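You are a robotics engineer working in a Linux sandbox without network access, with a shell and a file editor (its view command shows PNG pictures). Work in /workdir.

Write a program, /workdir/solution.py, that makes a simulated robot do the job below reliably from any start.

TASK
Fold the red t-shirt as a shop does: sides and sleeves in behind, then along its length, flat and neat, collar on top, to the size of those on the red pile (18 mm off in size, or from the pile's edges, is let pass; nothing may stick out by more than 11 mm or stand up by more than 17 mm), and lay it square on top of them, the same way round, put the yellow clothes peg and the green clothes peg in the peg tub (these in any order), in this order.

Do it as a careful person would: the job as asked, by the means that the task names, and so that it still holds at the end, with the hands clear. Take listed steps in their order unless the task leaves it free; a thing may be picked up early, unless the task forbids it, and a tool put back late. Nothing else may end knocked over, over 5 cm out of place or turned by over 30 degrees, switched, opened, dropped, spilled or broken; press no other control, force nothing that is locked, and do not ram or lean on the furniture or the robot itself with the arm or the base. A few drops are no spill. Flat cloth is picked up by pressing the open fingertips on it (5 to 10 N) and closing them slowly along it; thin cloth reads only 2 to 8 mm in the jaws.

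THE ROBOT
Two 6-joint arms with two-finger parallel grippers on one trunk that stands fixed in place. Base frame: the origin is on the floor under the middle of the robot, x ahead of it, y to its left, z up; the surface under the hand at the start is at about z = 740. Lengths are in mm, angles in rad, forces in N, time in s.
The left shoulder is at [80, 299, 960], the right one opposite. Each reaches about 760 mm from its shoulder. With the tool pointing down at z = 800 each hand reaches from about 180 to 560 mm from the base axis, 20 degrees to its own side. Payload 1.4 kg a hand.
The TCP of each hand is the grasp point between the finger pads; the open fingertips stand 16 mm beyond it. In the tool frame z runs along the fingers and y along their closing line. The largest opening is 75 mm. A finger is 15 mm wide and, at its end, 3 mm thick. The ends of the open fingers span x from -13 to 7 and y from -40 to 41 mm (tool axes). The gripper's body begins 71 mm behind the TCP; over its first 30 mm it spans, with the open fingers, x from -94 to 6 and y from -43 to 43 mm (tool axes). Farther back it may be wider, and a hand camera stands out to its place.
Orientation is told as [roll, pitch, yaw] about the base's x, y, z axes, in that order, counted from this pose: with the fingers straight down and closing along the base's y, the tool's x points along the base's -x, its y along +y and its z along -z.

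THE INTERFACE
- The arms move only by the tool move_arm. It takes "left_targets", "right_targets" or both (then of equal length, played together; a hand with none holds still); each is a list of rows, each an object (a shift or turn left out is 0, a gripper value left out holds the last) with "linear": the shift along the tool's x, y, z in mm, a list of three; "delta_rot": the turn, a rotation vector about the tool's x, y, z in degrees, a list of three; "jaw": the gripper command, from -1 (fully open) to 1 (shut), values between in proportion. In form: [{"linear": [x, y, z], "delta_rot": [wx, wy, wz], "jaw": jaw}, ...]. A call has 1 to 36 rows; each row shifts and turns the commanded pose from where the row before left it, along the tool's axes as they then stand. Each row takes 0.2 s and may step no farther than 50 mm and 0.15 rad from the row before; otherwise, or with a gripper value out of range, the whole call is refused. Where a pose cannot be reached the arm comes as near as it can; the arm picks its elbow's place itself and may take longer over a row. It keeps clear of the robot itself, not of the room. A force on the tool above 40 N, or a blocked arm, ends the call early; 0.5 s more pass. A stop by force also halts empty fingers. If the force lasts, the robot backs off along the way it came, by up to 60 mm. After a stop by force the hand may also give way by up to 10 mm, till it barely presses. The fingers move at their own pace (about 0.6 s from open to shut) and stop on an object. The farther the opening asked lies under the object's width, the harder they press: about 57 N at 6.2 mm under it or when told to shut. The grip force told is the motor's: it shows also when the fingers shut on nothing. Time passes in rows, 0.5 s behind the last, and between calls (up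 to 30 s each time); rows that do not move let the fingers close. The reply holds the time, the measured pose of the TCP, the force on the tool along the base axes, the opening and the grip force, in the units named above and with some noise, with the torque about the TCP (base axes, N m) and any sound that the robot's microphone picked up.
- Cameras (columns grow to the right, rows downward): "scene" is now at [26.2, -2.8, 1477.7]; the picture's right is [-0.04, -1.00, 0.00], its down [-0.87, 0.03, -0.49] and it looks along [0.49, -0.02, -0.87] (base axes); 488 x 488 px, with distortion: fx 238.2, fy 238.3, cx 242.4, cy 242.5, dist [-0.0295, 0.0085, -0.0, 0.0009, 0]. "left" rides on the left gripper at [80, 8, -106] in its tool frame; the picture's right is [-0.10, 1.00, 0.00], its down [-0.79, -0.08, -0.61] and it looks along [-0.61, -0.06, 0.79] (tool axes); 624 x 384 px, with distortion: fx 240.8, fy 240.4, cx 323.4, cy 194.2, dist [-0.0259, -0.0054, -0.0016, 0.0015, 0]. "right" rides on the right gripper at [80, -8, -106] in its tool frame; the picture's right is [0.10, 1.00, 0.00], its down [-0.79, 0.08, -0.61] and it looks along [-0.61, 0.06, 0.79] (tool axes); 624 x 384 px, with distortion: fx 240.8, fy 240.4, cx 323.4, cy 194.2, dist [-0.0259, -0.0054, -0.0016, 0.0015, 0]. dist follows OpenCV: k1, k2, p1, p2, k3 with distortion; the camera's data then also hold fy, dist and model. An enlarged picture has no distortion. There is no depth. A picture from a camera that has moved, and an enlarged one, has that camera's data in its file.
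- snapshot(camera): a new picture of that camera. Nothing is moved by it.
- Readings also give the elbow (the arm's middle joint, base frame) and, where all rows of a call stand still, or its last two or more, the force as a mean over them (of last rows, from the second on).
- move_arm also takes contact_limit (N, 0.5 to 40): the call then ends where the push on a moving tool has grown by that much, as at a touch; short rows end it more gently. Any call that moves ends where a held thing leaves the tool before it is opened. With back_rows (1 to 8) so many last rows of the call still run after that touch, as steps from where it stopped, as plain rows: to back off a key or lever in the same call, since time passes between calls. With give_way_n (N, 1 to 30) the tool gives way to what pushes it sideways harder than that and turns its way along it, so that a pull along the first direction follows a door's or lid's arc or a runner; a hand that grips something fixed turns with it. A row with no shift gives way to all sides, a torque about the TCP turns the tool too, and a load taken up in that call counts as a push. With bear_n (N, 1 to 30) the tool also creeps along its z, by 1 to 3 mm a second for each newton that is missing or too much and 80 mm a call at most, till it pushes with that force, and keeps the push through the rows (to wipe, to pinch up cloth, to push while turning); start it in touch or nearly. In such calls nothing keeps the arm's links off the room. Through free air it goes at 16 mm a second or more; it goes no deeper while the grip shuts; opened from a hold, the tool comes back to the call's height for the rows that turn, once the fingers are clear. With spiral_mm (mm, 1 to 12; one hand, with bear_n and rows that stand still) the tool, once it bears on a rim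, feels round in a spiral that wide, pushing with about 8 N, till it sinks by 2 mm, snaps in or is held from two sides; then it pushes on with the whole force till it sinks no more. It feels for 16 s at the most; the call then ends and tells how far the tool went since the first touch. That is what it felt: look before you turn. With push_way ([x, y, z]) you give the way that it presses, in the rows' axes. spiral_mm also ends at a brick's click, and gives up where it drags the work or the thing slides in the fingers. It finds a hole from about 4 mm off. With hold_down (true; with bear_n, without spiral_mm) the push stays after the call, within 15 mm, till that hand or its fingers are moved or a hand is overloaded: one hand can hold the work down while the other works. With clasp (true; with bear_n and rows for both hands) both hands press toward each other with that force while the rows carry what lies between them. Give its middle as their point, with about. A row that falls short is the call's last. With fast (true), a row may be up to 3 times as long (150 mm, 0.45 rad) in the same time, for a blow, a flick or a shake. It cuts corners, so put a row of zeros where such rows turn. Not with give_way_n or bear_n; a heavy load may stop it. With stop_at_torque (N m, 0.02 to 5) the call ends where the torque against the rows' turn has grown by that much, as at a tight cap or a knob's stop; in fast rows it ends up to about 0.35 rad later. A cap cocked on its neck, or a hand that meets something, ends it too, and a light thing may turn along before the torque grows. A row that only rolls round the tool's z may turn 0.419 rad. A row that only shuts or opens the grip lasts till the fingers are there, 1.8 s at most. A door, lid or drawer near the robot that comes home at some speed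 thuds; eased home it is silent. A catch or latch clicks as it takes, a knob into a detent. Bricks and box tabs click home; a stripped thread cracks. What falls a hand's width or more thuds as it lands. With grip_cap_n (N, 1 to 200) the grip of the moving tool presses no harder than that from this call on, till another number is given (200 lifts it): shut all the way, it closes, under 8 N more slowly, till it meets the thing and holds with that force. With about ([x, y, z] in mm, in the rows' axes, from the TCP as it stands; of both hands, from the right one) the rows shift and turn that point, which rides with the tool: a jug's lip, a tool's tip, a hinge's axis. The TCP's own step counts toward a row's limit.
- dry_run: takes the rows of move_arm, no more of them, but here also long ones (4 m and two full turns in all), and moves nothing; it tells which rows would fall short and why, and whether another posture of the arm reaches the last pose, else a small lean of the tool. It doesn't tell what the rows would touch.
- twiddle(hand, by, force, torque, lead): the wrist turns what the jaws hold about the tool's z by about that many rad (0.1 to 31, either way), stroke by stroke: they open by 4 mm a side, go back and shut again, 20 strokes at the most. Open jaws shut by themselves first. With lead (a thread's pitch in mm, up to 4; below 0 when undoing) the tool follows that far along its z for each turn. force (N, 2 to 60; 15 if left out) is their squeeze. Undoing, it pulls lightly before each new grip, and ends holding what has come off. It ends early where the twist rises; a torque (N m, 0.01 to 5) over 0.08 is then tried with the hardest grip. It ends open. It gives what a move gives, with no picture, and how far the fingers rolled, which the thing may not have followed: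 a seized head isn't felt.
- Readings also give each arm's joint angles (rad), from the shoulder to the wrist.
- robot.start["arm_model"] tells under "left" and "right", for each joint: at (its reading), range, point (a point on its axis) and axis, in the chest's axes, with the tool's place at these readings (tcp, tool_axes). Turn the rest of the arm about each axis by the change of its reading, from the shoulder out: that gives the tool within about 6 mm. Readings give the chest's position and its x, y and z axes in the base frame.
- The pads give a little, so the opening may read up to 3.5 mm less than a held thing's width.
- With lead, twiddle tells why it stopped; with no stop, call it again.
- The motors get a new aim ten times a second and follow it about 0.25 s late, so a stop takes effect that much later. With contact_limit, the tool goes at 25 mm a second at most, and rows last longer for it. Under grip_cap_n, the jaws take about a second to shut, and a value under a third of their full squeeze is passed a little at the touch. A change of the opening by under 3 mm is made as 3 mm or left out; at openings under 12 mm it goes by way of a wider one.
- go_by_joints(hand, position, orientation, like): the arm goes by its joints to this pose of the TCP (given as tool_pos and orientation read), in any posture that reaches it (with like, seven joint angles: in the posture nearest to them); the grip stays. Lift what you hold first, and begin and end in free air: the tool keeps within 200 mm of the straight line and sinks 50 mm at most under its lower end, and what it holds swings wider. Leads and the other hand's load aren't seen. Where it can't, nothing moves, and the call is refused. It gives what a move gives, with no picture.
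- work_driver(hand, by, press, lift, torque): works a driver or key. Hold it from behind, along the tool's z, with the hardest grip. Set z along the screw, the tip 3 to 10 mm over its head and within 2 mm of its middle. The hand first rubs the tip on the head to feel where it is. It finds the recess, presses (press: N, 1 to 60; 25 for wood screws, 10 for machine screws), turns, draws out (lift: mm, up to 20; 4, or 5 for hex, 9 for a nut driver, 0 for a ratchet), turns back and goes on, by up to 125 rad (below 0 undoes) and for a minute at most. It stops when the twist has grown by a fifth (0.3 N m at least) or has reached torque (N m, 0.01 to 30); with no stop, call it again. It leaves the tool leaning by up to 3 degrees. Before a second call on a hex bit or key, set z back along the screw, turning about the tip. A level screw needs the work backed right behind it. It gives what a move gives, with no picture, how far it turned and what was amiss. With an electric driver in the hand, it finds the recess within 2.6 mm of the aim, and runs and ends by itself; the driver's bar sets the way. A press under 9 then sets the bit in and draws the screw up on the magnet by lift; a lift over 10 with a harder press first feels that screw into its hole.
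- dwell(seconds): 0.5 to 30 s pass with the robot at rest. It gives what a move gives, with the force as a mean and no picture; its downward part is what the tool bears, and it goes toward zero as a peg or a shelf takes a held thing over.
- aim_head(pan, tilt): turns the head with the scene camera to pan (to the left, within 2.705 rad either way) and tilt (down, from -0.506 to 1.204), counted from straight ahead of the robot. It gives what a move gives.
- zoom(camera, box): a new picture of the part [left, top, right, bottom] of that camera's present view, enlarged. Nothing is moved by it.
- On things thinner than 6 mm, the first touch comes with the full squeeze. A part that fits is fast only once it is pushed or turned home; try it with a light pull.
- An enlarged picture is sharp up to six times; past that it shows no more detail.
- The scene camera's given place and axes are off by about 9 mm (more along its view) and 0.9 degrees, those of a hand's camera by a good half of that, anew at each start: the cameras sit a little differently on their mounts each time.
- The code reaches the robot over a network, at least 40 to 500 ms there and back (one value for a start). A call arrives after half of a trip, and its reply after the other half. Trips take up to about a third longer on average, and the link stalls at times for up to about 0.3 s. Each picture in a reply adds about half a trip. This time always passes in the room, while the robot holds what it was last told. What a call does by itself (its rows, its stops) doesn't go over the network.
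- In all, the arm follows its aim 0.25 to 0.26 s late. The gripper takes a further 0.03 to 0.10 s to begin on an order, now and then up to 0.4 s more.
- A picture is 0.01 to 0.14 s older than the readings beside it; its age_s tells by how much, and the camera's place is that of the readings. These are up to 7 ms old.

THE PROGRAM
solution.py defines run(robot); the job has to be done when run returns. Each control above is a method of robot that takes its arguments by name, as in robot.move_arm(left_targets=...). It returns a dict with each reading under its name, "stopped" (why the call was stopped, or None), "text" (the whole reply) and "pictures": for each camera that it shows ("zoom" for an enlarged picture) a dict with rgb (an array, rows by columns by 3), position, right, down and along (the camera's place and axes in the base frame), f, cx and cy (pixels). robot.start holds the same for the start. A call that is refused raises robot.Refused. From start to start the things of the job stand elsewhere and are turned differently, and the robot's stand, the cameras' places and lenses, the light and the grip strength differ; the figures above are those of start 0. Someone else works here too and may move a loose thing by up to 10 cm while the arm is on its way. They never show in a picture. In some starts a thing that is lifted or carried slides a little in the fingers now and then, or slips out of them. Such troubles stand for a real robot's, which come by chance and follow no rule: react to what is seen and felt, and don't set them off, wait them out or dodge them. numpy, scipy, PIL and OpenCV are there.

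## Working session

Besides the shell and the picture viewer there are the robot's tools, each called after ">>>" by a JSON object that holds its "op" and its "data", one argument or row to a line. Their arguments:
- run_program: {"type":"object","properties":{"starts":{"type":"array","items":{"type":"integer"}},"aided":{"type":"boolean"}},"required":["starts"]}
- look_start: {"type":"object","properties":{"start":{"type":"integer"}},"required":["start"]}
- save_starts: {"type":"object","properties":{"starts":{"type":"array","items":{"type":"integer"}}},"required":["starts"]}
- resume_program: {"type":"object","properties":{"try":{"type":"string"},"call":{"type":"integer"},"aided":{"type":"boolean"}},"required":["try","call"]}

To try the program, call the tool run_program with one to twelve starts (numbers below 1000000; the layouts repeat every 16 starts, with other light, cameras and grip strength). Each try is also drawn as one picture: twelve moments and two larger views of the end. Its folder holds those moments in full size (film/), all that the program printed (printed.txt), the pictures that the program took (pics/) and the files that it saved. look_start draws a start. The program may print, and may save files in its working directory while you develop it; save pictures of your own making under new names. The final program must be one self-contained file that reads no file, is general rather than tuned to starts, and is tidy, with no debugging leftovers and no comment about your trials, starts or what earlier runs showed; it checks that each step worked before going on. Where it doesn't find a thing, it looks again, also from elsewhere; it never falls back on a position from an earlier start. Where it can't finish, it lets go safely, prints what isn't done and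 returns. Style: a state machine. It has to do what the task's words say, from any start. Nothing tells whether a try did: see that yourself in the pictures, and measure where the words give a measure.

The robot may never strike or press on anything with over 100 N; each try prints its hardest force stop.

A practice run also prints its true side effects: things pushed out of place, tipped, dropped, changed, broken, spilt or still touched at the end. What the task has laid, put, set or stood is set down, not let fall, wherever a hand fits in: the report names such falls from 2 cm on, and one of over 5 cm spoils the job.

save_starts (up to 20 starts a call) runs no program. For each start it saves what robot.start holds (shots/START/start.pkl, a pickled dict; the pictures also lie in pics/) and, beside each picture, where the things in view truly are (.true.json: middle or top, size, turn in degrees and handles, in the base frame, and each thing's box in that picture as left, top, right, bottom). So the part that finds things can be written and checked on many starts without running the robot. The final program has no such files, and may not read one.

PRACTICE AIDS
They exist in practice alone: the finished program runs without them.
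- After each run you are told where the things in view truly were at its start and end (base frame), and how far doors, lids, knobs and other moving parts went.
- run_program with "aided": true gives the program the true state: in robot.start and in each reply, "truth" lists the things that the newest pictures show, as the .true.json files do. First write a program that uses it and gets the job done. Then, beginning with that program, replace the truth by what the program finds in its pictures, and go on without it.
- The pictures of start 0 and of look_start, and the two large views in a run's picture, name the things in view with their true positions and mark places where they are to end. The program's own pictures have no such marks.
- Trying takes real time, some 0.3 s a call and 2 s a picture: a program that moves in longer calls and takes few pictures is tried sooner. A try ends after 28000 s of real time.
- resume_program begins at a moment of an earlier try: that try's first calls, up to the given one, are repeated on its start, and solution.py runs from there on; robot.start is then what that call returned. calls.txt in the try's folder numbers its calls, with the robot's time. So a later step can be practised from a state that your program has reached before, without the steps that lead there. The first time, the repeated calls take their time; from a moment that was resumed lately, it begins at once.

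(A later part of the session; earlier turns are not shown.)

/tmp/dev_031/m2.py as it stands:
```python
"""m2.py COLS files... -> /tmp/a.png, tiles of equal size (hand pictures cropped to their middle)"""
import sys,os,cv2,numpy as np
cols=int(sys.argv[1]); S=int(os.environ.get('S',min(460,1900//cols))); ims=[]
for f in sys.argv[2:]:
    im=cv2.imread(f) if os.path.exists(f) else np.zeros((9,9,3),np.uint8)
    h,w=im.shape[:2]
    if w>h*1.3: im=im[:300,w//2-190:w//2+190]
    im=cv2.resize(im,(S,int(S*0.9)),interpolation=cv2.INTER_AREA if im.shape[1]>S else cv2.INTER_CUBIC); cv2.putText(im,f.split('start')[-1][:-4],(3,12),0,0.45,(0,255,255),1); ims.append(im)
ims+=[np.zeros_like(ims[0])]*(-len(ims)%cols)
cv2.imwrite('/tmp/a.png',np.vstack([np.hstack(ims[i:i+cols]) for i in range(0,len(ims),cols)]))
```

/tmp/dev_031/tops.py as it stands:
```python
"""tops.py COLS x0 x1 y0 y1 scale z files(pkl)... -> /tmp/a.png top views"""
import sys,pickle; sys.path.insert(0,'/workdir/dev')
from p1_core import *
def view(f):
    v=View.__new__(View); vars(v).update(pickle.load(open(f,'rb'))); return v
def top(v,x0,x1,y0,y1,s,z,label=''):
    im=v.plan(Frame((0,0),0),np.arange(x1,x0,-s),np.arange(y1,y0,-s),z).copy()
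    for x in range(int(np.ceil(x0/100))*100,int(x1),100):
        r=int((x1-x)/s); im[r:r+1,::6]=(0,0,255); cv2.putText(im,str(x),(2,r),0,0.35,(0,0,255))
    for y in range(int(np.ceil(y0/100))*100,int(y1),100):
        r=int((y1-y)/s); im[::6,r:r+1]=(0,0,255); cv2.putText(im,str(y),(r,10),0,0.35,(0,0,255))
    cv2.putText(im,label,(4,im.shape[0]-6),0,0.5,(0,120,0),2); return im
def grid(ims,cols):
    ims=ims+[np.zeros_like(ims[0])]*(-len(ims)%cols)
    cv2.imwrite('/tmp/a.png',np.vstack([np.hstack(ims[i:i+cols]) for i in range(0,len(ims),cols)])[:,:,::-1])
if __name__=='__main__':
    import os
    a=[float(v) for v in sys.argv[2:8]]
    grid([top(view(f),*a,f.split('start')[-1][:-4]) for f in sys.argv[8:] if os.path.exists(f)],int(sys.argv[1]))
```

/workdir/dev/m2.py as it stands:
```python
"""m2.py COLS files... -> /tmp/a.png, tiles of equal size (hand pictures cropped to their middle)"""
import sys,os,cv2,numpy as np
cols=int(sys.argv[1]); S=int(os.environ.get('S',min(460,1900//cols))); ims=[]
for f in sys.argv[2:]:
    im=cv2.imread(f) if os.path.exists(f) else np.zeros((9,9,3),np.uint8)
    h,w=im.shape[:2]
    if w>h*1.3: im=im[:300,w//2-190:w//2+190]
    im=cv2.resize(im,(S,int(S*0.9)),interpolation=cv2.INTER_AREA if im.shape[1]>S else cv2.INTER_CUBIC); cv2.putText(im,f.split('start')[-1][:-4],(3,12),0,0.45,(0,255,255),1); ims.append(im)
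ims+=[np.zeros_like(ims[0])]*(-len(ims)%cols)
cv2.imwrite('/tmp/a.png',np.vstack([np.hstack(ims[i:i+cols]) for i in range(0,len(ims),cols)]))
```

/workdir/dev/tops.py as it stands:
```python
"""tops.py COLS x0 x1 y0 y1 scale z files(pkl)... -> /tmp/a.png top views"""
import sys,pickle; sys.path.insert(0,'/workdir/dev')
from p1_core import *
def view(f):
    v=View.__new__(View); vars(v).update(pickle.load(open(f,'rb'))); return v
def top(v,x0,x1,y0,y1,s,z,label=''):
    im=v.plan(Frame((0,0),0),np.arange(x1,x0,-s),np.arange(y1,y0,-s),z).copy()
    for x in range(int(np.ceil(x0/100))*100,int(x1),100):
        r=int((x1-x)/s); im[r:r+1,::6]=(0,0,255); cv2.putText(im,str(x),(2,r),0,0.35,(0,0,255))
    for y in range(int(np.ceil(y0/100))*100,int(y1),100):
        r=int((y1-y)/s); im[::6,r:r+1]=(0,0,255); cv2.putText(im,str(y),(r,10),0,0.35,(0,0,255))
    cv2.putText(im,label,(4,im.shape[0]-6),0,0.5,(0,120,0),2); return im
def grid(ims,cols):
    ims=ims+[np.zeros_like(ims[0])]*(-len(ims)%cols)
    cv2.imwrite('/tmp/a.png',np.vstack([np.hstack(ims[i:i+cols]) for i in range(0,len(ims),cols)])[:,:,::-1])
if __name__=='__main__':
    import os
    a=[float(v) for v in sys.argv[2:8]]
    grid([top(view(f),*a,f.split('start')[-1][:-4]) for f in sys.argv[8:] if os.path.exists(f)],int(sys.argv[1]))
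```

```bash
cd /workdir; for s in 68 56 53 60; do echo == $s; grep -v "^  #.*\(snapshot\|zoom\)" runs/033_start$s/log.txt | sed -n '/===== take_shirt/,/===== fetch/p' | grep -v "^  #\|^upper" | cut -c1-200; done
```

```text
== 68
===== take_shirt 91 90.8 wall 2875
shirt again [0.1 0.2] -0.06649398771661903 1.0
pinch left [ 243.9 -194.5  743.5] [33.1 -8.6]
closed left [-2.8  3.2  1.9] 2.4 [-2.   2.9 10.2]
pinch right [ 680.8 -204.2  746.5] [ 5.8 34.4]
closed right [-6.8 -0.6 -5.7] 3.8 [-5.5 -1.3  6.7]
===== fold_sides 108 118.5 wall 3177
left at [ 211.6   -7.8 1139. ] err [ 0.1 -0.3 -1.2] w 2.4 tool z [-12.2 -66.7 -73.5]
right at [ 656.2  -10.9 1161.6] err [ -5.   -3.3 -10. ] w 2.4 tool z [ 90.3  35.9 -23.7]
left at [ 212.7 -233.3  943.8] err [ 1.7  4.  -9.1] w 2.1 tool z [-11.3 -83.3 -54.1]
right at [ 658.2 -239.   952.1] err [-3.6 -1.4 -0.9] w 2.4 tool z [ 61.2   8.9 -78.6]
left at [215.6 -24.1 753.6] err [ 0.1 -0.7  0.5] w 2.1 tool z [-39.1 -27.4 -87.9]
right at [655.7 -24.7 753.5] err [-1.6 -1.1  0.5] w 2.4 tool z [ 67.5   4.8 -73.7]
CYCLE 0 C [[0, 43, 742], [12, -11, 742], [377, 43, 741], [394, -53, 753]] [482, 5, 748]
left at [ 212.5   -7.5 1139.2] err [ 0.9 -0.1 -1. ] w 2.1 tool z [-11.4 -66.3 -74. ]
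right at [ 659.9   -8.5 1161.3] err [ -1.4  -0.9 -10.3] w 2.4 tool z [ 90.6  35.6 -23. ]
left at [ 213.  -234.4  948.8] err [ 2.   2.9 -4.2] w 2.1 tool z [-11.3 -83.7 -53.6]
right at [ 655.1 -235.   938.5] err [ -6.7   2.6 -14.5] w 2.4 tool z [ 58.9   9.3 -80.3]
left at [214.3 -25.5 751.6] err [-1.2 -2.1 -1.4] w 2.1 tool z [-39.5 -27.3 -87.7]
right at [653.4 -24.5 750.6] err [-3.9 -0.9 -2.4] w 2.4 tool z [ 67.    5.1 -74.1]
CYCLE 1 E [[17, 38, 742], [45, -19, 741], [372, 39, 741], [399, -14, 751]] [479, 7, 759]
left at [ 213.3   -6.5 1138.1] err [ 1.7  0.9 -2.2] w 2.1 tool z [  0.9 -63.6 -77.2]
right at [ 659.6   -7.1 1163.3] err [-1.7  0.5 -8.4] w 2.4 tool z [ 90.7  35.9 -22.2]
left at [ 214.5 -236.1  946. ] err [ 3.5  1.2 -7. ] w 2.1 tool z [ -9.  -79.6 -59.8]
right at [ 658.1 -237.3  949.6] err [-3.7  0.2 -3.4] w 2.4 tool z [ 60.9   9.  -78.8]
left at [216.5 -24.3 751.9] err [ 1.  -0.9 -1.2] w 2.1 tool z [-38.9 -27.4 -88. ]
right at [658.9 -24.3 750.5] err [ 1.6 -0.7 -2.5] w 2.4 tool z [ 68.2   5.3 -72.9]
CYCLE 2 A [[20, 37, 742], [56, 12, 742], [386, 20, 741], [399, -42, 753]] [487, 7, 746]
seen v07_strip scene [ 211.1 -115.6] -2.7 top_z 770.0 neck [484, 18, 742] own [[14, 32, 742], [49, 9, 742], [379, 33, 741], [394, -29, 752]]
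strip widths [195.8 228.3] length 503.82477387245416 edges [ 107.  -113.6]
===== fetch_pile 135 167.5 wall 3809
== 56
===== take_shirt 91 101.3 wall 2886
shirt again [0.4 0.2] -0.029356050032286078 1.0
pinch left [248.7   7.2 743.9] [ -0.1 -11.5]
closed left [-2.4  0.1  2.1] 3.2 [-2.4  1.7  8.2]
pinch right [586.8  40.9 746.5] [26.5 34.4]
closed right [-3.5 -1.1 -1. ] 3.0 [-3.4 -1.8  6.9]
===== fold_sides 118 137.7 wall 3341
left at [ 222.4   25.3 1135.5] err [ 6.9 -0.8 -4.9] w 3.0 tool z [-15.  -67.2 -72.5]
right at [ 658.    30.8 1160.3] err [ -3.4   4.9 -11.2] w 3.0 tool z [ 89.8  40.  -18.4]
left at [ 219.6 -201.   940.5] err [  4.6   2.9 -12.5] w 3.0 tool z [-18.7 -78.1 -59.6]
right at [ 655.3 -204.   938.4] err [ -6.7   0.  -14.6] w 2.9 tool z [ 59.4   9.8 -79.8]
left at [221.8   5.8 755. ] err [ 2.3 -4.3  2. ] w 2.9 tool z [-39.2 -29.1 -87.3]
right at [656.    9.6 754.4] err [-1.4 -0.3  1.4] w 2.9 tool z [ 72.4   8.6 -68.4]
CYCLE 0 C [[6, 67, 742], [11, -35, 741], [394, 56, 741], [392, -29, 745]] [482, 18, 742]
left at [ 221.6   25.7 1136.9] err [ 6.  -0.4 -3.5] w 2.9 tool z [  2.2 -63.5 -77.2]
right at [ 659.    28.1 1160. ] err [ -2.4   2.2 -11.5] w 2.9 tool z [ 89.9  39.6 -18.7]
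left at [ 221.1 -200.4  941. ] err [  6.1   3.5 -12. ] w 2.9 tool z [ -7.7 -78.9 -61. ]
right at [ 657.  -204.8  943.8] err [-4.9 -0.7 -9.2] w 2.9 tool z [ 60.6   9.7 -79. ]
left at [220.8   3.3 755.6] err [ 1.3 -6.8  2.6] w 2.9 tool z [-39.  -29.5 -87.3]
right at [655.4   8.3 751.7] err [-2.1 -1.6 -1.3] w 2.9 tool z [ 72.4   8.  -68.5]
CYCLE 1 A [[5, 52, 742], [12, -29, 741], [398, 60, 741], [395, -44, 745]] [482, 17, 742]
left at [ 224.1   26.1 1132.8] err [ 8.5  0.1 -7.6] w 2.9 tool z [-14.5 -66.3 -73.4]
right at [ 659.    27.7 1162.5] err [-2.4  1.8 -9. ] w 2.9 tool z [ 90.1  39.5 -18. ]
left at [ 221.6 -202.7  950.7] err [ 6.6  1.2 -2.3] w 2.9 tool z [-17.2 -79.3 -58.5]
right at [ 655.1 -199.3  955.5] err [-6.8  4.8  2.6] w 2.9 tool z [ 61.6  11.2 -78. ]
left at [220.5   4.1 755.3] err [ 1.  -6.   2.2] w 2.9 tool z [-39.4 -28.8 -87.3]
right at [658.1  10.6 752. ] err [ 0.7  0.7 -1. ] w 2.9 tool z [ 72.9   8.5 -67.9]
CYCLE 2 E [[5, 65, 742], [12, -54, 741], [383, 48, 741], [393, -38, 745]] [484, 19, 742]
seen v07_strip scene [214.8 -90.9] 0.9 top_z 766.0 neck [473, 14, 742] own [[-4, 80, 742], [2, -50, 741], [371, 46, 741], [382, -40, 745]]
strip widths [224.5 212.6] length 489.581155393933 edges [ 108.8 -110.5]
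===== fetch_pile 145 188.7 wall 4046
== 53
===== take_shirt 105 122.7 wall 2942
shirt again [0.  0.2] -0.011634450465097666 1.0
pinch left [ 295.1 -183.   744.2] [-25.3  14.3]
closed left [-2.1  5.9  0.4] 2.6 [-2.3  4.4  8.2]
pinch right [ 666.6 -168.6  746.5] [ 9.4 34.4]
closed right [-4.3 -1.2 -1.4] 2.6 [-2.  -0.4  8.2]
===== fold_sides 127 156.0 wall 3325
left at [ 251.1    7.8 1140.1] err [ 5.5  1.9 -0.2] w 2.2 tool z [ 21.1 -66.4 -71.7]
right at [ 692.1  -14.3 1153.9] err [ -2.6   5.  -17.8] w 2.6 tool z [ 93.2  33.  -15. ]
left at [ 237.1 -220.3  948.8] err [ 4.8  3.3 -4.3] w 2.2 tool z [ 20.3 -80.4 -55.9]
right at [ 675.2 -245.4  949.1] err [-7.3  3.5 -3.8] w 2.6 tool z [ 66.2   7.2 -74.6]
left at [252.7 -14.2 755.7] err [ 3.9 -3.9  2.5] w 2.6 tool z [-39.1 -27.1 -88. ]
right at [688.2 -37.9 752.5] err [-1.7 -2.9 -0.5] w 2.6 tool z [ 75.3   3.4 -65.7]
CYCLE 0 E [[-3, 57, 733], [16, -48, 730], [380, 40, 741], [384, -28, 745]] [484, 8, 742]
left at [ 251.3    5.3 1136.1] err [ 5.6 -0.6 -4.2] w 2.2 tool z [ -1.7 -63.5 -77.2]
right at [ 690.   -15.9 1161.7] err [ -4.7   3.4 -10. ] w 2.6 tool z [ 93.3  33.4 -13.7]
left at [ 239.  -219.5  941.7] err [  6.7   4.1 -11.3] w 2.2 tool z [-11.9 -78.6 -60.7]
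right at [ 676.3 -248.9  953.2] err [-6.2  0.   0.2] w 2.6 tool z [ 66.9   6.4 -74. ]
left at [250.8 -16.3 756.3] err [ 2.1 -6.   3.1] w 2.2 tool z [-40.4 -27.4 -87.2]
right at [687.9 -38.5 751.3] err [-2.  -3.5 -1.7] w 2.6 tool z [ 75.1   3.8 -66. ]
CYCLE 1 A [[-4, 66, 738], [17, -21, 731], [397, 70, 741], [380, -28, 745]] [483, 8, 742]
left at [ 249.8    8.6 1137.7] err [ 4.2  2.7 -2.6] w 2.2 tool z [ 20.9 -65.8 -72.3]
right at [ 690.3  -17.7 1163.1] err [-4.5  1.6 -8.6] w 2.6 tool z [ 93.3  33.4 -13.7]
left at [ 237.5 -217.   939.1] err [  5.3   6.5 -13.9] w 2.2 tool z [ 20.1 -79.4 -57.4]
right at [ 677.8 -248.6  960.6] err [-4.7  0.3  7.7] w 2.6 tool z [ 68.1   6.8 -72.9]
left at [253.2 -17.2 756.1] err [ 4.4 -6.9  2.9] w 2.2 tool z [-38.9 -27.5 -87.9]
right at [688.4 -38.1 750.6] err [-1.5 -3.  -2.4] w 2.6 tool z [ 74.9   4.2 -66.1]
CYCLE 2 C [[1, 58, 735], [18, -29, 732], [393, 60, 741], [384, -27, 747]] [485, 8, 742]
seen v08_strip scene [ 242.  -109.4] -3.4 top_z 765.0 neck [470, 13, 742] own [[-7, 63, 733], [9, -27, 732], [380, 62, 741], [373, -23, 748]]
strip widths [209.7 195.5] length 489.00954653232554 edges [ 100.1 -101.2]
===== fetch_pile 154 212.2 wall 3998
== 60
===== take_shirt 108 108.8 wall 2905
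shirt again [-0.2  0.2] -0.05792766530084174 1.0
pinch left [302.3 -86.1 742.5] [ 1.8 -0. ]
closed left [-4.5  1.6  2.2] 3.0 [-3.1  1.9  8.5]
pinch right [629.9 -31.3 746.5] [20.5 34.4]
closed right [-5.2  0.8 -1. ] 2.7 [ 0.2  0.2 10. ]
===== fold_sides 135 141.2 wall 3400
left at [ 269.9   42.6 1136. ] err [ 6.2  0.4 -4.2] w 3.0 tool z [ -3.8 -64.6 -76.3]
right at [ 710.2    7.4 1158.4] err [ -1.6   3.7 -13.2] w 2.7 tool z [94.2 33.6 -1.9]
left at [ 250.4 -184.5  942.3] err [  6.8   2.4 -10.7] w 3.0 tool z [-14.2 -78.5 -60.3]
right at [ 689.3 -223.7  958.8] err [-3.5  1.8  5.9] w 2.4 tool z [ 71.1   6.8 -70. ]
left at [268.1  20.6 755.9] err [ 1.9 -5.3  2.9] w 2.7 tool z [-41.  -26.5 -87.3]
right at [703.9 -12.9 755.4] err [-2.6 -1.   2.5] w 2.4 tool z [ 83.1   6.8 -55.3]
CYCLE 0 A [[1, 57, 742], [8, -26, 742], [387, 93, 741], [394, -44, 751]] [483, 1, 747]
left at [ 270.9   43.8 1136.7] err [ 7.2  1.6 -3.5] w 2.7 tool z [ -3.4 -64.3 -76.5]
right at [ 708.9    6.9 1155.4] err [ -2.9   3.2 -16.2] w 2.4 tool z [94.3 33.  -3.8]
left at [ 250.1 -184.5  949. ] err [ 6.5  2.4 -3.9] w 2.7 tool z [ -5.  -80.2 -59.6]
right at [ 686.9 -218.9  943.6] err [-5.9  6.6 -9.3] w 2.4 tool z [ 69.    7.  -72.1]
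left at [270.2  21.4 755.3] err [ 3.9 -4.5  2.3] w 2.7 tool z [-40.9 -26.6 -87.3]
right at [706.8 -13.  760.1] err [ 0.3 -1.1  7.1] w 2.4 tool z [ 83.8   7.  -54.1]
CYCLE 1 E [[2, 57, 742], [7, -47, 741], [387, 52, 741], [397, -41, 746]] [484, 0, 747]
left at [ 269.9   43.9 1136.8] err [ 6.2  1.8 -3.5] w 2.7 tool z [ -3.7 -64.4 -76.4]
right at [ 708.9    9.3 1159.6] err [ -3.    5.6 -12. ] w 2.4 tool z [94.3 33.3 -2.4]
left at [ 250.3 -181.2  945. ] err [ 6.8  5.6 -8. ] w 2.7 tool z [ -5.2 -79.5 -60.4]
right at [ 689.4 -224.1  956.5] err [-3.4  1.4  3.6] w 2.4 tool z [ 70.8   6.6 -70.3]
left at [268.   20.7 755.2] err [ 1.8 -5.2  2.2] w 2.7 tool z [-40.7 -27.  -87.3]
right at [703.9 -13.  754.4] err [-2.6 -1.1  1.4] w 2.4 tool z [ 82.9   6.7 -55.6]
CYCLE 2 C [[1, 58, 742], [5, -26, 742], [385, 89, 741], [398, -43, 746]] [484, 1, 745]
seen v09_strip scene [253.6 -72.6] -3.5 top_z 766.0 neck [475, -6, 742] own [[0, 58, 742], [-2, -24, 741], [376, 83, 741], [390, -50, 746]]
strip widths [199.  186.8] length 490.9342021354614 edges [ 96.  -95.3]
===== fetch_pile 162 192.8 wall 4114
```

```bash
cd /workdir; cat dev/strips.py; python3 dev/m2.py 4 runs/033_start68/cyc0*.jpg runs/033_start68/cyc1*.jpg runs/033_start54/cyc0*.jpg runs/033_start55/cyc0*.jpg runs/033_start56/cyc0*.jpg runs/033_start57/cyc0*.jpg runs/033_start53/cyc0*.jpg runs/033_start60/cyc0*.jpg; for s in 48 49 50 51 53 54 55 56 57 60 62 68; do echo $s $(grep -h "^pinch left\|^closed left" runs/033_start$s/log.txt | head -2) $(grep -h "^misfit" runs/033_start$s/log.txt | sed 's/.*shirt//' | cut -c1-26)  $(grep -h "^left at" runs/033_start$s/log.txt | head -1 | sed 's/.* w /w /;s/tool.*//'); done
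```

```text
"""strips.py RUN -> top views in the strip's frame"""
import sys,re,glob,os; sys.path.insert(0,'/workdir/dev')
from tops import *
run=sys.argv[1]; ims=[]; only=os.environ.get('ONLY','').split()
for d in sorted(glob.glob(f'/workdir/runs/{run}*'),key=lambda d:int(re.findall(r'\d+',d)[-1])):
    fs=sorted(glob.glob(f'{d}/v*_strip.pkl')); st=f'{d}/state_end.pkl'
    if only and d.split('start')[-1] not in only: continue
    if not fs or not os.path.exists(st): continue
    p=pickle.load(open(st,'rb'))['job']['strip'][1]['frame'][1]; F=Frame(p['origin'],p['angle']); s=float(os.environ.get('S',0.9))
    im=view(fs[-1]).plan(F,np.arange(520,-25,-s),np.arange(140,-140,-s),747).copy()
    for v in (-107.5,0,107.5): im[::5,int((140-v)/s)]=(0,0,255)
    cv2.putText(im,d.split('start')[-1],(4,16),0,0.6,(0,0,0),2); ims.append(im)
grid(ims,min(6,len(ims)))
48 pinch left [215.6 -9.3 744.9] [ -2.3 -20.1] closed left [-2. -1.2 2.5] 5.3 [-1.4 1. 8.8] [ 198.4 -112.7] -2.322515 w 2.7
49 pinch left [212.1 -82.9 745.9] [ 1.6 -28.6] closed left [-1.8 1.3 3.2] 3.0 [ 0.5 -0.2 9.5] [ 182.1 -187.8] 1.6071950 w 2.8
50 pinch left [ 262.3 -160.6 743.2] [12. -5.7] closed left [-2.7 2.5 1.4] 5.2 [-1.9 1.8 8.4] [ 250.3 -264.7] 0.5287707 w 19.2
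51 pinch left [ 256.4 -141.7 743.5] [ 0.4 -8.6] closed left [-2.4 -0.6 0.7] 5.1 [ 1.9 -1.5 8.2] [ 244.2 -245.8] 0.4217327 w 3.0
53 pinch left [ 295.1 -183. 744.2] [-25.3 14.3] closed left [-2.1 5.9 0.4] 2.6 [-2.3 4.4 8.2] [ 277.8 -286.4] -2.358262 w 18.9
54 pinch left [ 211. -145. 745.9] [ 11.5 -28.6] closed left [-1.3 1.5 0.1] 5.0 [-0.3 -0.3 9.4] [ 178.1 -249. ] 0.0476938 w 3.0
55 pinch left [211.9 -93.7 745.9] [ -3.5 -28.6] closed left [-3.2 0.4 1.2] 4.8 [ 2.1 -4.4 9.9] [ 199. -198.3] 2.2534276 w 19.7
56 pinch left [248.7 7.2 743.9] [ -0.1 -11.5] closed left [-2.4 0.1 2.1] 3.2 [-2.4 1.7 8.2] [231.4 -96.8] -0.14944318 w 3.0
57 pinch left [205.3 5.2 745.9] [ -7.7 -28.6] closed left [-1.3 -0.4 1.9] 5.2 [0.3 0.1 9.3] [ 191.2 -100. ] 3.7745134 w 2.8
60 pinch left [302.3 -86.1 742.5] [ 1.8 -0. ] closed left [-4.5 1.6 2.2] 3.0 [-3.1 1.9 8.5] [ 292.6 -190.5] 1.7772305 w 19.2
62 pinch left [204.2 5.3 745.9] [ -0.9 -28.6] closed left [-1.7 0.9 4.1] 3.1 [-0.8 1.2 10.6] [185.6 -98.4] -0.92991784 w 2.8
68 pinch left [ 243.9 -194.5 743.5] [33.1 -8.6] closed left [-2.8 3.2 1.9] 2.4 [-2. 2.9 10.2] [ 228.6 -298.2] -1.272722 w 2.4
```

View /tmp/a.png

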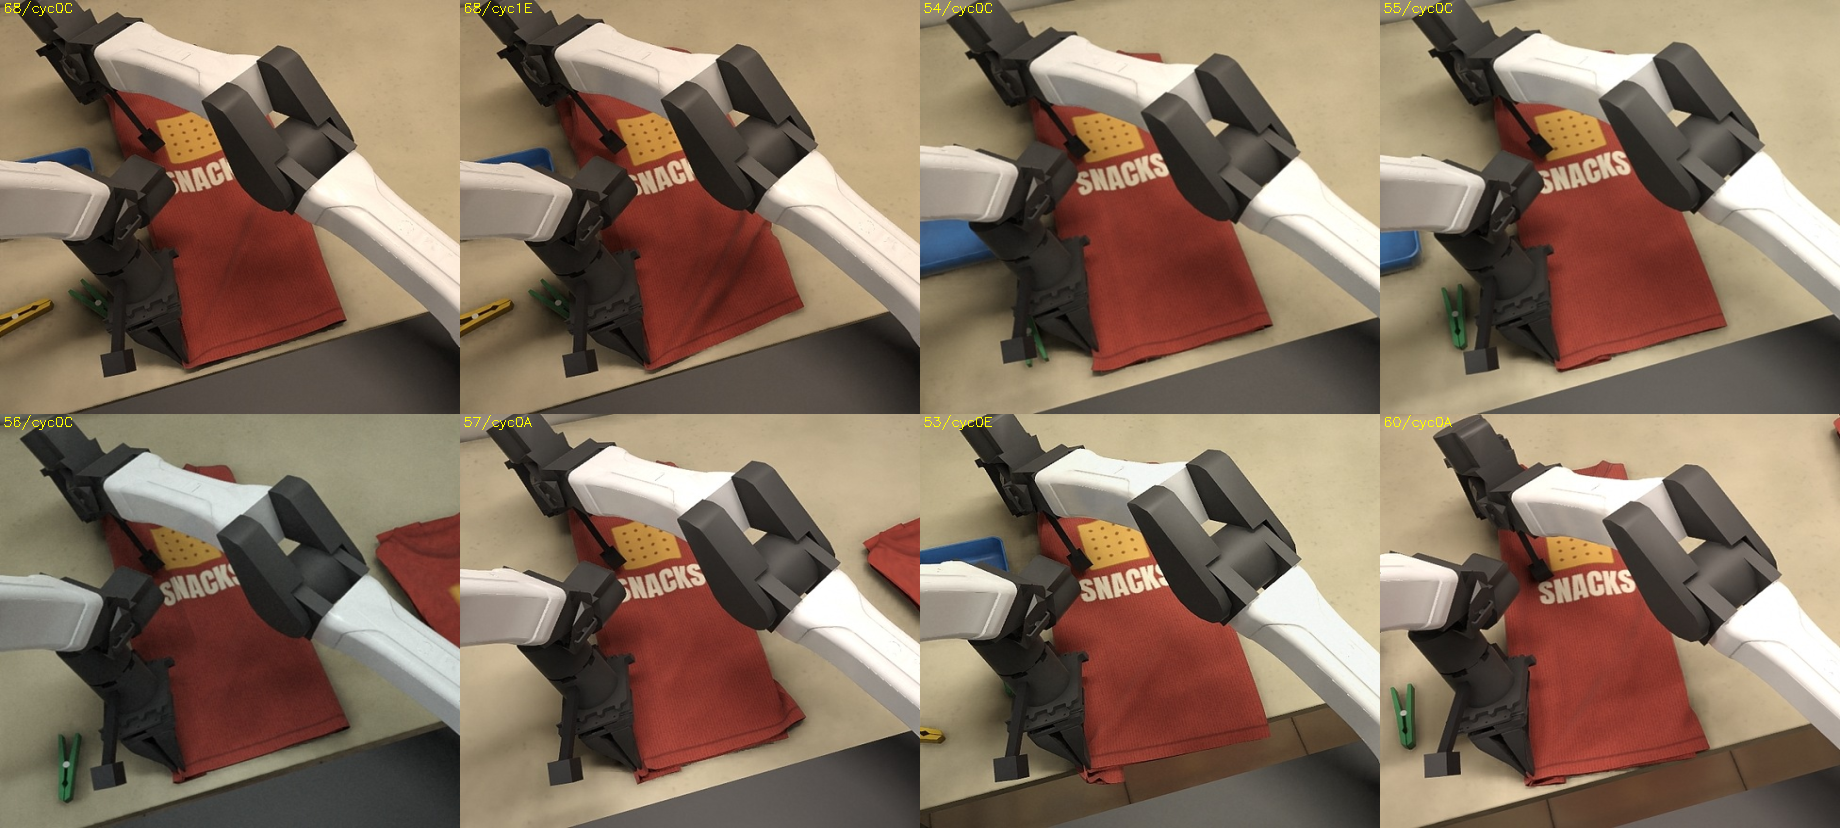

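```bash
cd /workdir; for d in runs/03[12]_start*; do s=${d#runs/}; echo $s $(sed -n '/===== take_shirt/,/===== fetch/p' $d/log.txt | grep -h "^pinch left\|^closed left" | sed 's/\[[^]]*\]$//;' | cut -c1-60 | sed 's/closed left \[[^]]*\]//') $(sed -n '/===== take_shirt/,/===== fetch/p' $d/log.txt | grep -h "^pinch left" | sed 's/.*\] //') $(sed -n '/===== fold_sides/,/===== fetch/p' $d/log.txt | grep -h "^left at" | sed 's/.* w /w /;s/tool.*//') $(grep -h "^seen.*strip" $d/log.txt | sed 's/.*top_z/top/') $(grep -h "^strip w" $d/log.txt | cut -c1-27); done; cd dev; python3 strips.py 032; cp /tmp/a.png /tmp/strips.png
```

```text
031_start0 pinch left [217.7 -8.5 744.9] 5.1 [ -1.9 -20.1] w 2.9 w 2.9 w 2.7 top 761.0 neck [473, 5, 742] own [[-2, 49, 742], [0, -22, 741], [383, 65, 741], [382, -60, 748]] strip widths [200.8 197.3]
031_start1 pinch left [208. -85.3 745.9] 3.1 [ -4.5 -28.6] w 2.9 w 2.6 w 2.6 top 768.0 neck [470, 7, 742] own [[-8, 56, 742], [3, -48, 742], [382, 57, 741], [382, -55, 755]] strip widths [196.8 201.4]
031_start12 pinch left [300.1 -89.7 742.5] 5.7 [ 1.5 -0. ] w 2.9 w 2.9 w 2.9 top 768.0 neck [474, -3, 742] own [[-4, 69, 742], [-1, -47, 741], [377, 86, 741], [387, -50, 745]] strip widths [204.8 183.7]
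031_start15 pinch left [257.8 7.6 743.2] 4.4 [-1.1 -5.7] w 3.9 w 3.9 w 3.9 top 761.0 neck [474, 8, 742] own [[-3, 28, 742], [4, -22, 742], [383, 69, 741], [389, -64, 753]] strip widths [197.9 194.2]
031_start2 pinch left [ 263.2 -163.9 742.8] 1.9 [11.3 -2.9] w 1.9 w 1.9 w 1.9 top 777.0 neck [482, 21, 742] own [[12, 20, 742], [49, 14, 742], [393, 36, 741], [389, -42, 753]] strip widths [182.1 219.8]
031_start3 pinch left [ 260.5 -145.1 743.5] 5.2 [ 6.4 -8.6] w 3.0 w 3.0 w 3.0 top 763.0 neck [473, 9, 742] own [[-1, 47, 742], [8, -29, 742], [394, 56, 741], [389, -49, 746]] strip widths [197.4 203. ]
031_start4
031_start5 pinch left [ 310.2 -184. 744.6] 0.0 pinch left [ 306.2 -183.8 744.6] 3.4 [-19.3 17.2] [-25. 17.2] w 3.2 w 3.2 w 3.2 top 766.0 neck [473, 5, 742] own [[13, 125, 743], [10, -47, 729], [380, 75, 741], [374, -50, 745]] strip widths [211.5 188.8]
031_start6 pinch left [ 206.8 -145.2 745.9] 4.2 [ 11.3 -28.6] w 4.1 w 4.1 w 3.9 top 763.0 neck [477, 7, 742] own [[5, 40, 742], [5, -32, 742], [391, 53, 741], [390, -50, 748]] strip widths [203.6 204.7]
031_start7 pinch left [212.4 -94.5 745.9] 4.4 [ -3.4 -28.6] w 3.0 w 3.0 w 3.0 top 761.0 neck [474, 8, 742] own [[-4, 44, 742], [2, -20, 741], [389, 59, 741], [383, -59, 746]] strip widths [196.8 198.7]
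031_start8 pinch left [247.4 4.4 743.9] 5.9 [ -0.1 -11.5] w 2.9 w 2.9 w 2.9 top 769.0 neck [471, 14, 742] own [[-1, 53, 742], [0, -40, 742], [382, 43, 741], [379, -45, 753]] strip widths [210.6 204.6]
031_start9 pinch left [207. 7.3 745.9] 4.9 [ -7.5 -28.6] w 2.7 w 2.6 w 2.6 top 765.0 neck [474, 4, 742] own [[-3, 41, 742], [0, -30, 742], [380, 65, 741], [382, -59, 751]] strip widths [200. 193.1]
032_start32 pinch left [219.4 -7.3 744.9] 3.4 [ -1.9 -20.1] w 3.4 w 3.4 w 3.4 top 769.0 neck [477, 6, 742] own [[-1, 42, 742], [13, -59, 741], [383, 41, 741], [390, -41, 747]] strip widths [207.9 218.9]
032_start33 pinch left [208.4 -81.6 745.9] 2.9 [ -4.4 -28.6] w 2.6 w 2.5 w 2.5 top 769.0 neck [475, 5, 742] own [[3, 42, 742], [0, -39, 741], [385, 38, 741], [391, -42, 746]] strip widths [213.2 213.6]
032_start34 pinch left [ 264.8 -156.4 742.8] 5.4 [ 5.8 -2.9] w 3.2 w 3.2 w 3.2 top 769.0 neck [473, -6, 742] own [[0, 54, 742], [-4, -47, 742], [397, 9, 741], [386, -53, 758]] strip widths [222.1 193.5]
032_start37 pinch left [ 299. -180.1 744.2] 3.0 [-24.8 14.3] w 2.9 w 2.9 w 2.9 top 766.0 neck [473, 17, 742] own [[-12, 73, 738], [9, -87, 741], [391, 38, 741], [367, -47, 748]] strip widths [223.4 210.1]
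032_start38 pinch left [ 211.7 -142.9 745.9] 3.0 [ 11.7 -28.6] w 2.9 w 2.9 w 2.7 top 769.0 neck [479, 5, 742] own [[3, 45, 742], [13, -57, 742], [383, 56, 741], [388, -46, 752]] strip widths [202.9 206.8]
032_start40 pinch left [248.1 10.7 743.9] 2.9 [ 0.1 -11.5] w 2.7 w 2.7 w 2.7 top 763.0 neck [474, -2, 742] own [[-1, 44, 742], [2, -38, 742], [372, 60, 741], [386, -43, 746]] strip widths [209.2 204.5]
032_start43 pinch left [ 250.4 -137.9 743.9] 3.1 [ 0.7 -11.5] w 2.9 w 2.9 w 2.9 top 765.0 neck [477, 15, 742] own [[-5, 53, 742], [4, -53, 742], [393, 25, 741], [380, -48, 755]] strip widths [219.4 219.5]
032_start44 pinch left [300.1 -84.9 742.5] 4.2 [ 1.5 -0. ] w 4.0 w 4.0 w 4.0 top 763.0 neck [473, 9, 742] own [[-2, 47, 742], [4, -32, 742], [377, 46, 741], [389, -45, 756]] strip widths [209.6 213.3]
032_start45 pinch left [ 244.4 -141.1 743.9] 2.6 [ -0.1 -11.5] w 2.6 w 2.6 w 2.6 top 766.0 neck [470, -2, 742] own [[0, 46, 742], [0, -34, 742], [383, -29, 741], [378, -53, 752]] strip widths [207.6 189.3]
032_start46
032_start52 pinch left [ 243.4 -190.1 743.5] 5.1 [27. -8.6] w 2.3 w 2.3 w 2.3 top 767.0 neck [474, 13, 742] own [[2, 48, 742], [5, -34, 741], [389, 32, 741], [385, -43, 746]] strip widths [212.7 219.6]
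032_start58 pinch left [ 221.6 -134.8 745.9] 4.5 [ 13.1 -28.6] w 4.2 w 3.8 w 3.8 top 764.0 neck [476, 6, 742] own [[0, 52, 742], [10, -28, 742], [397, 44, 741], [385, -36, 747]] strip widths [210.9 210.1]
```

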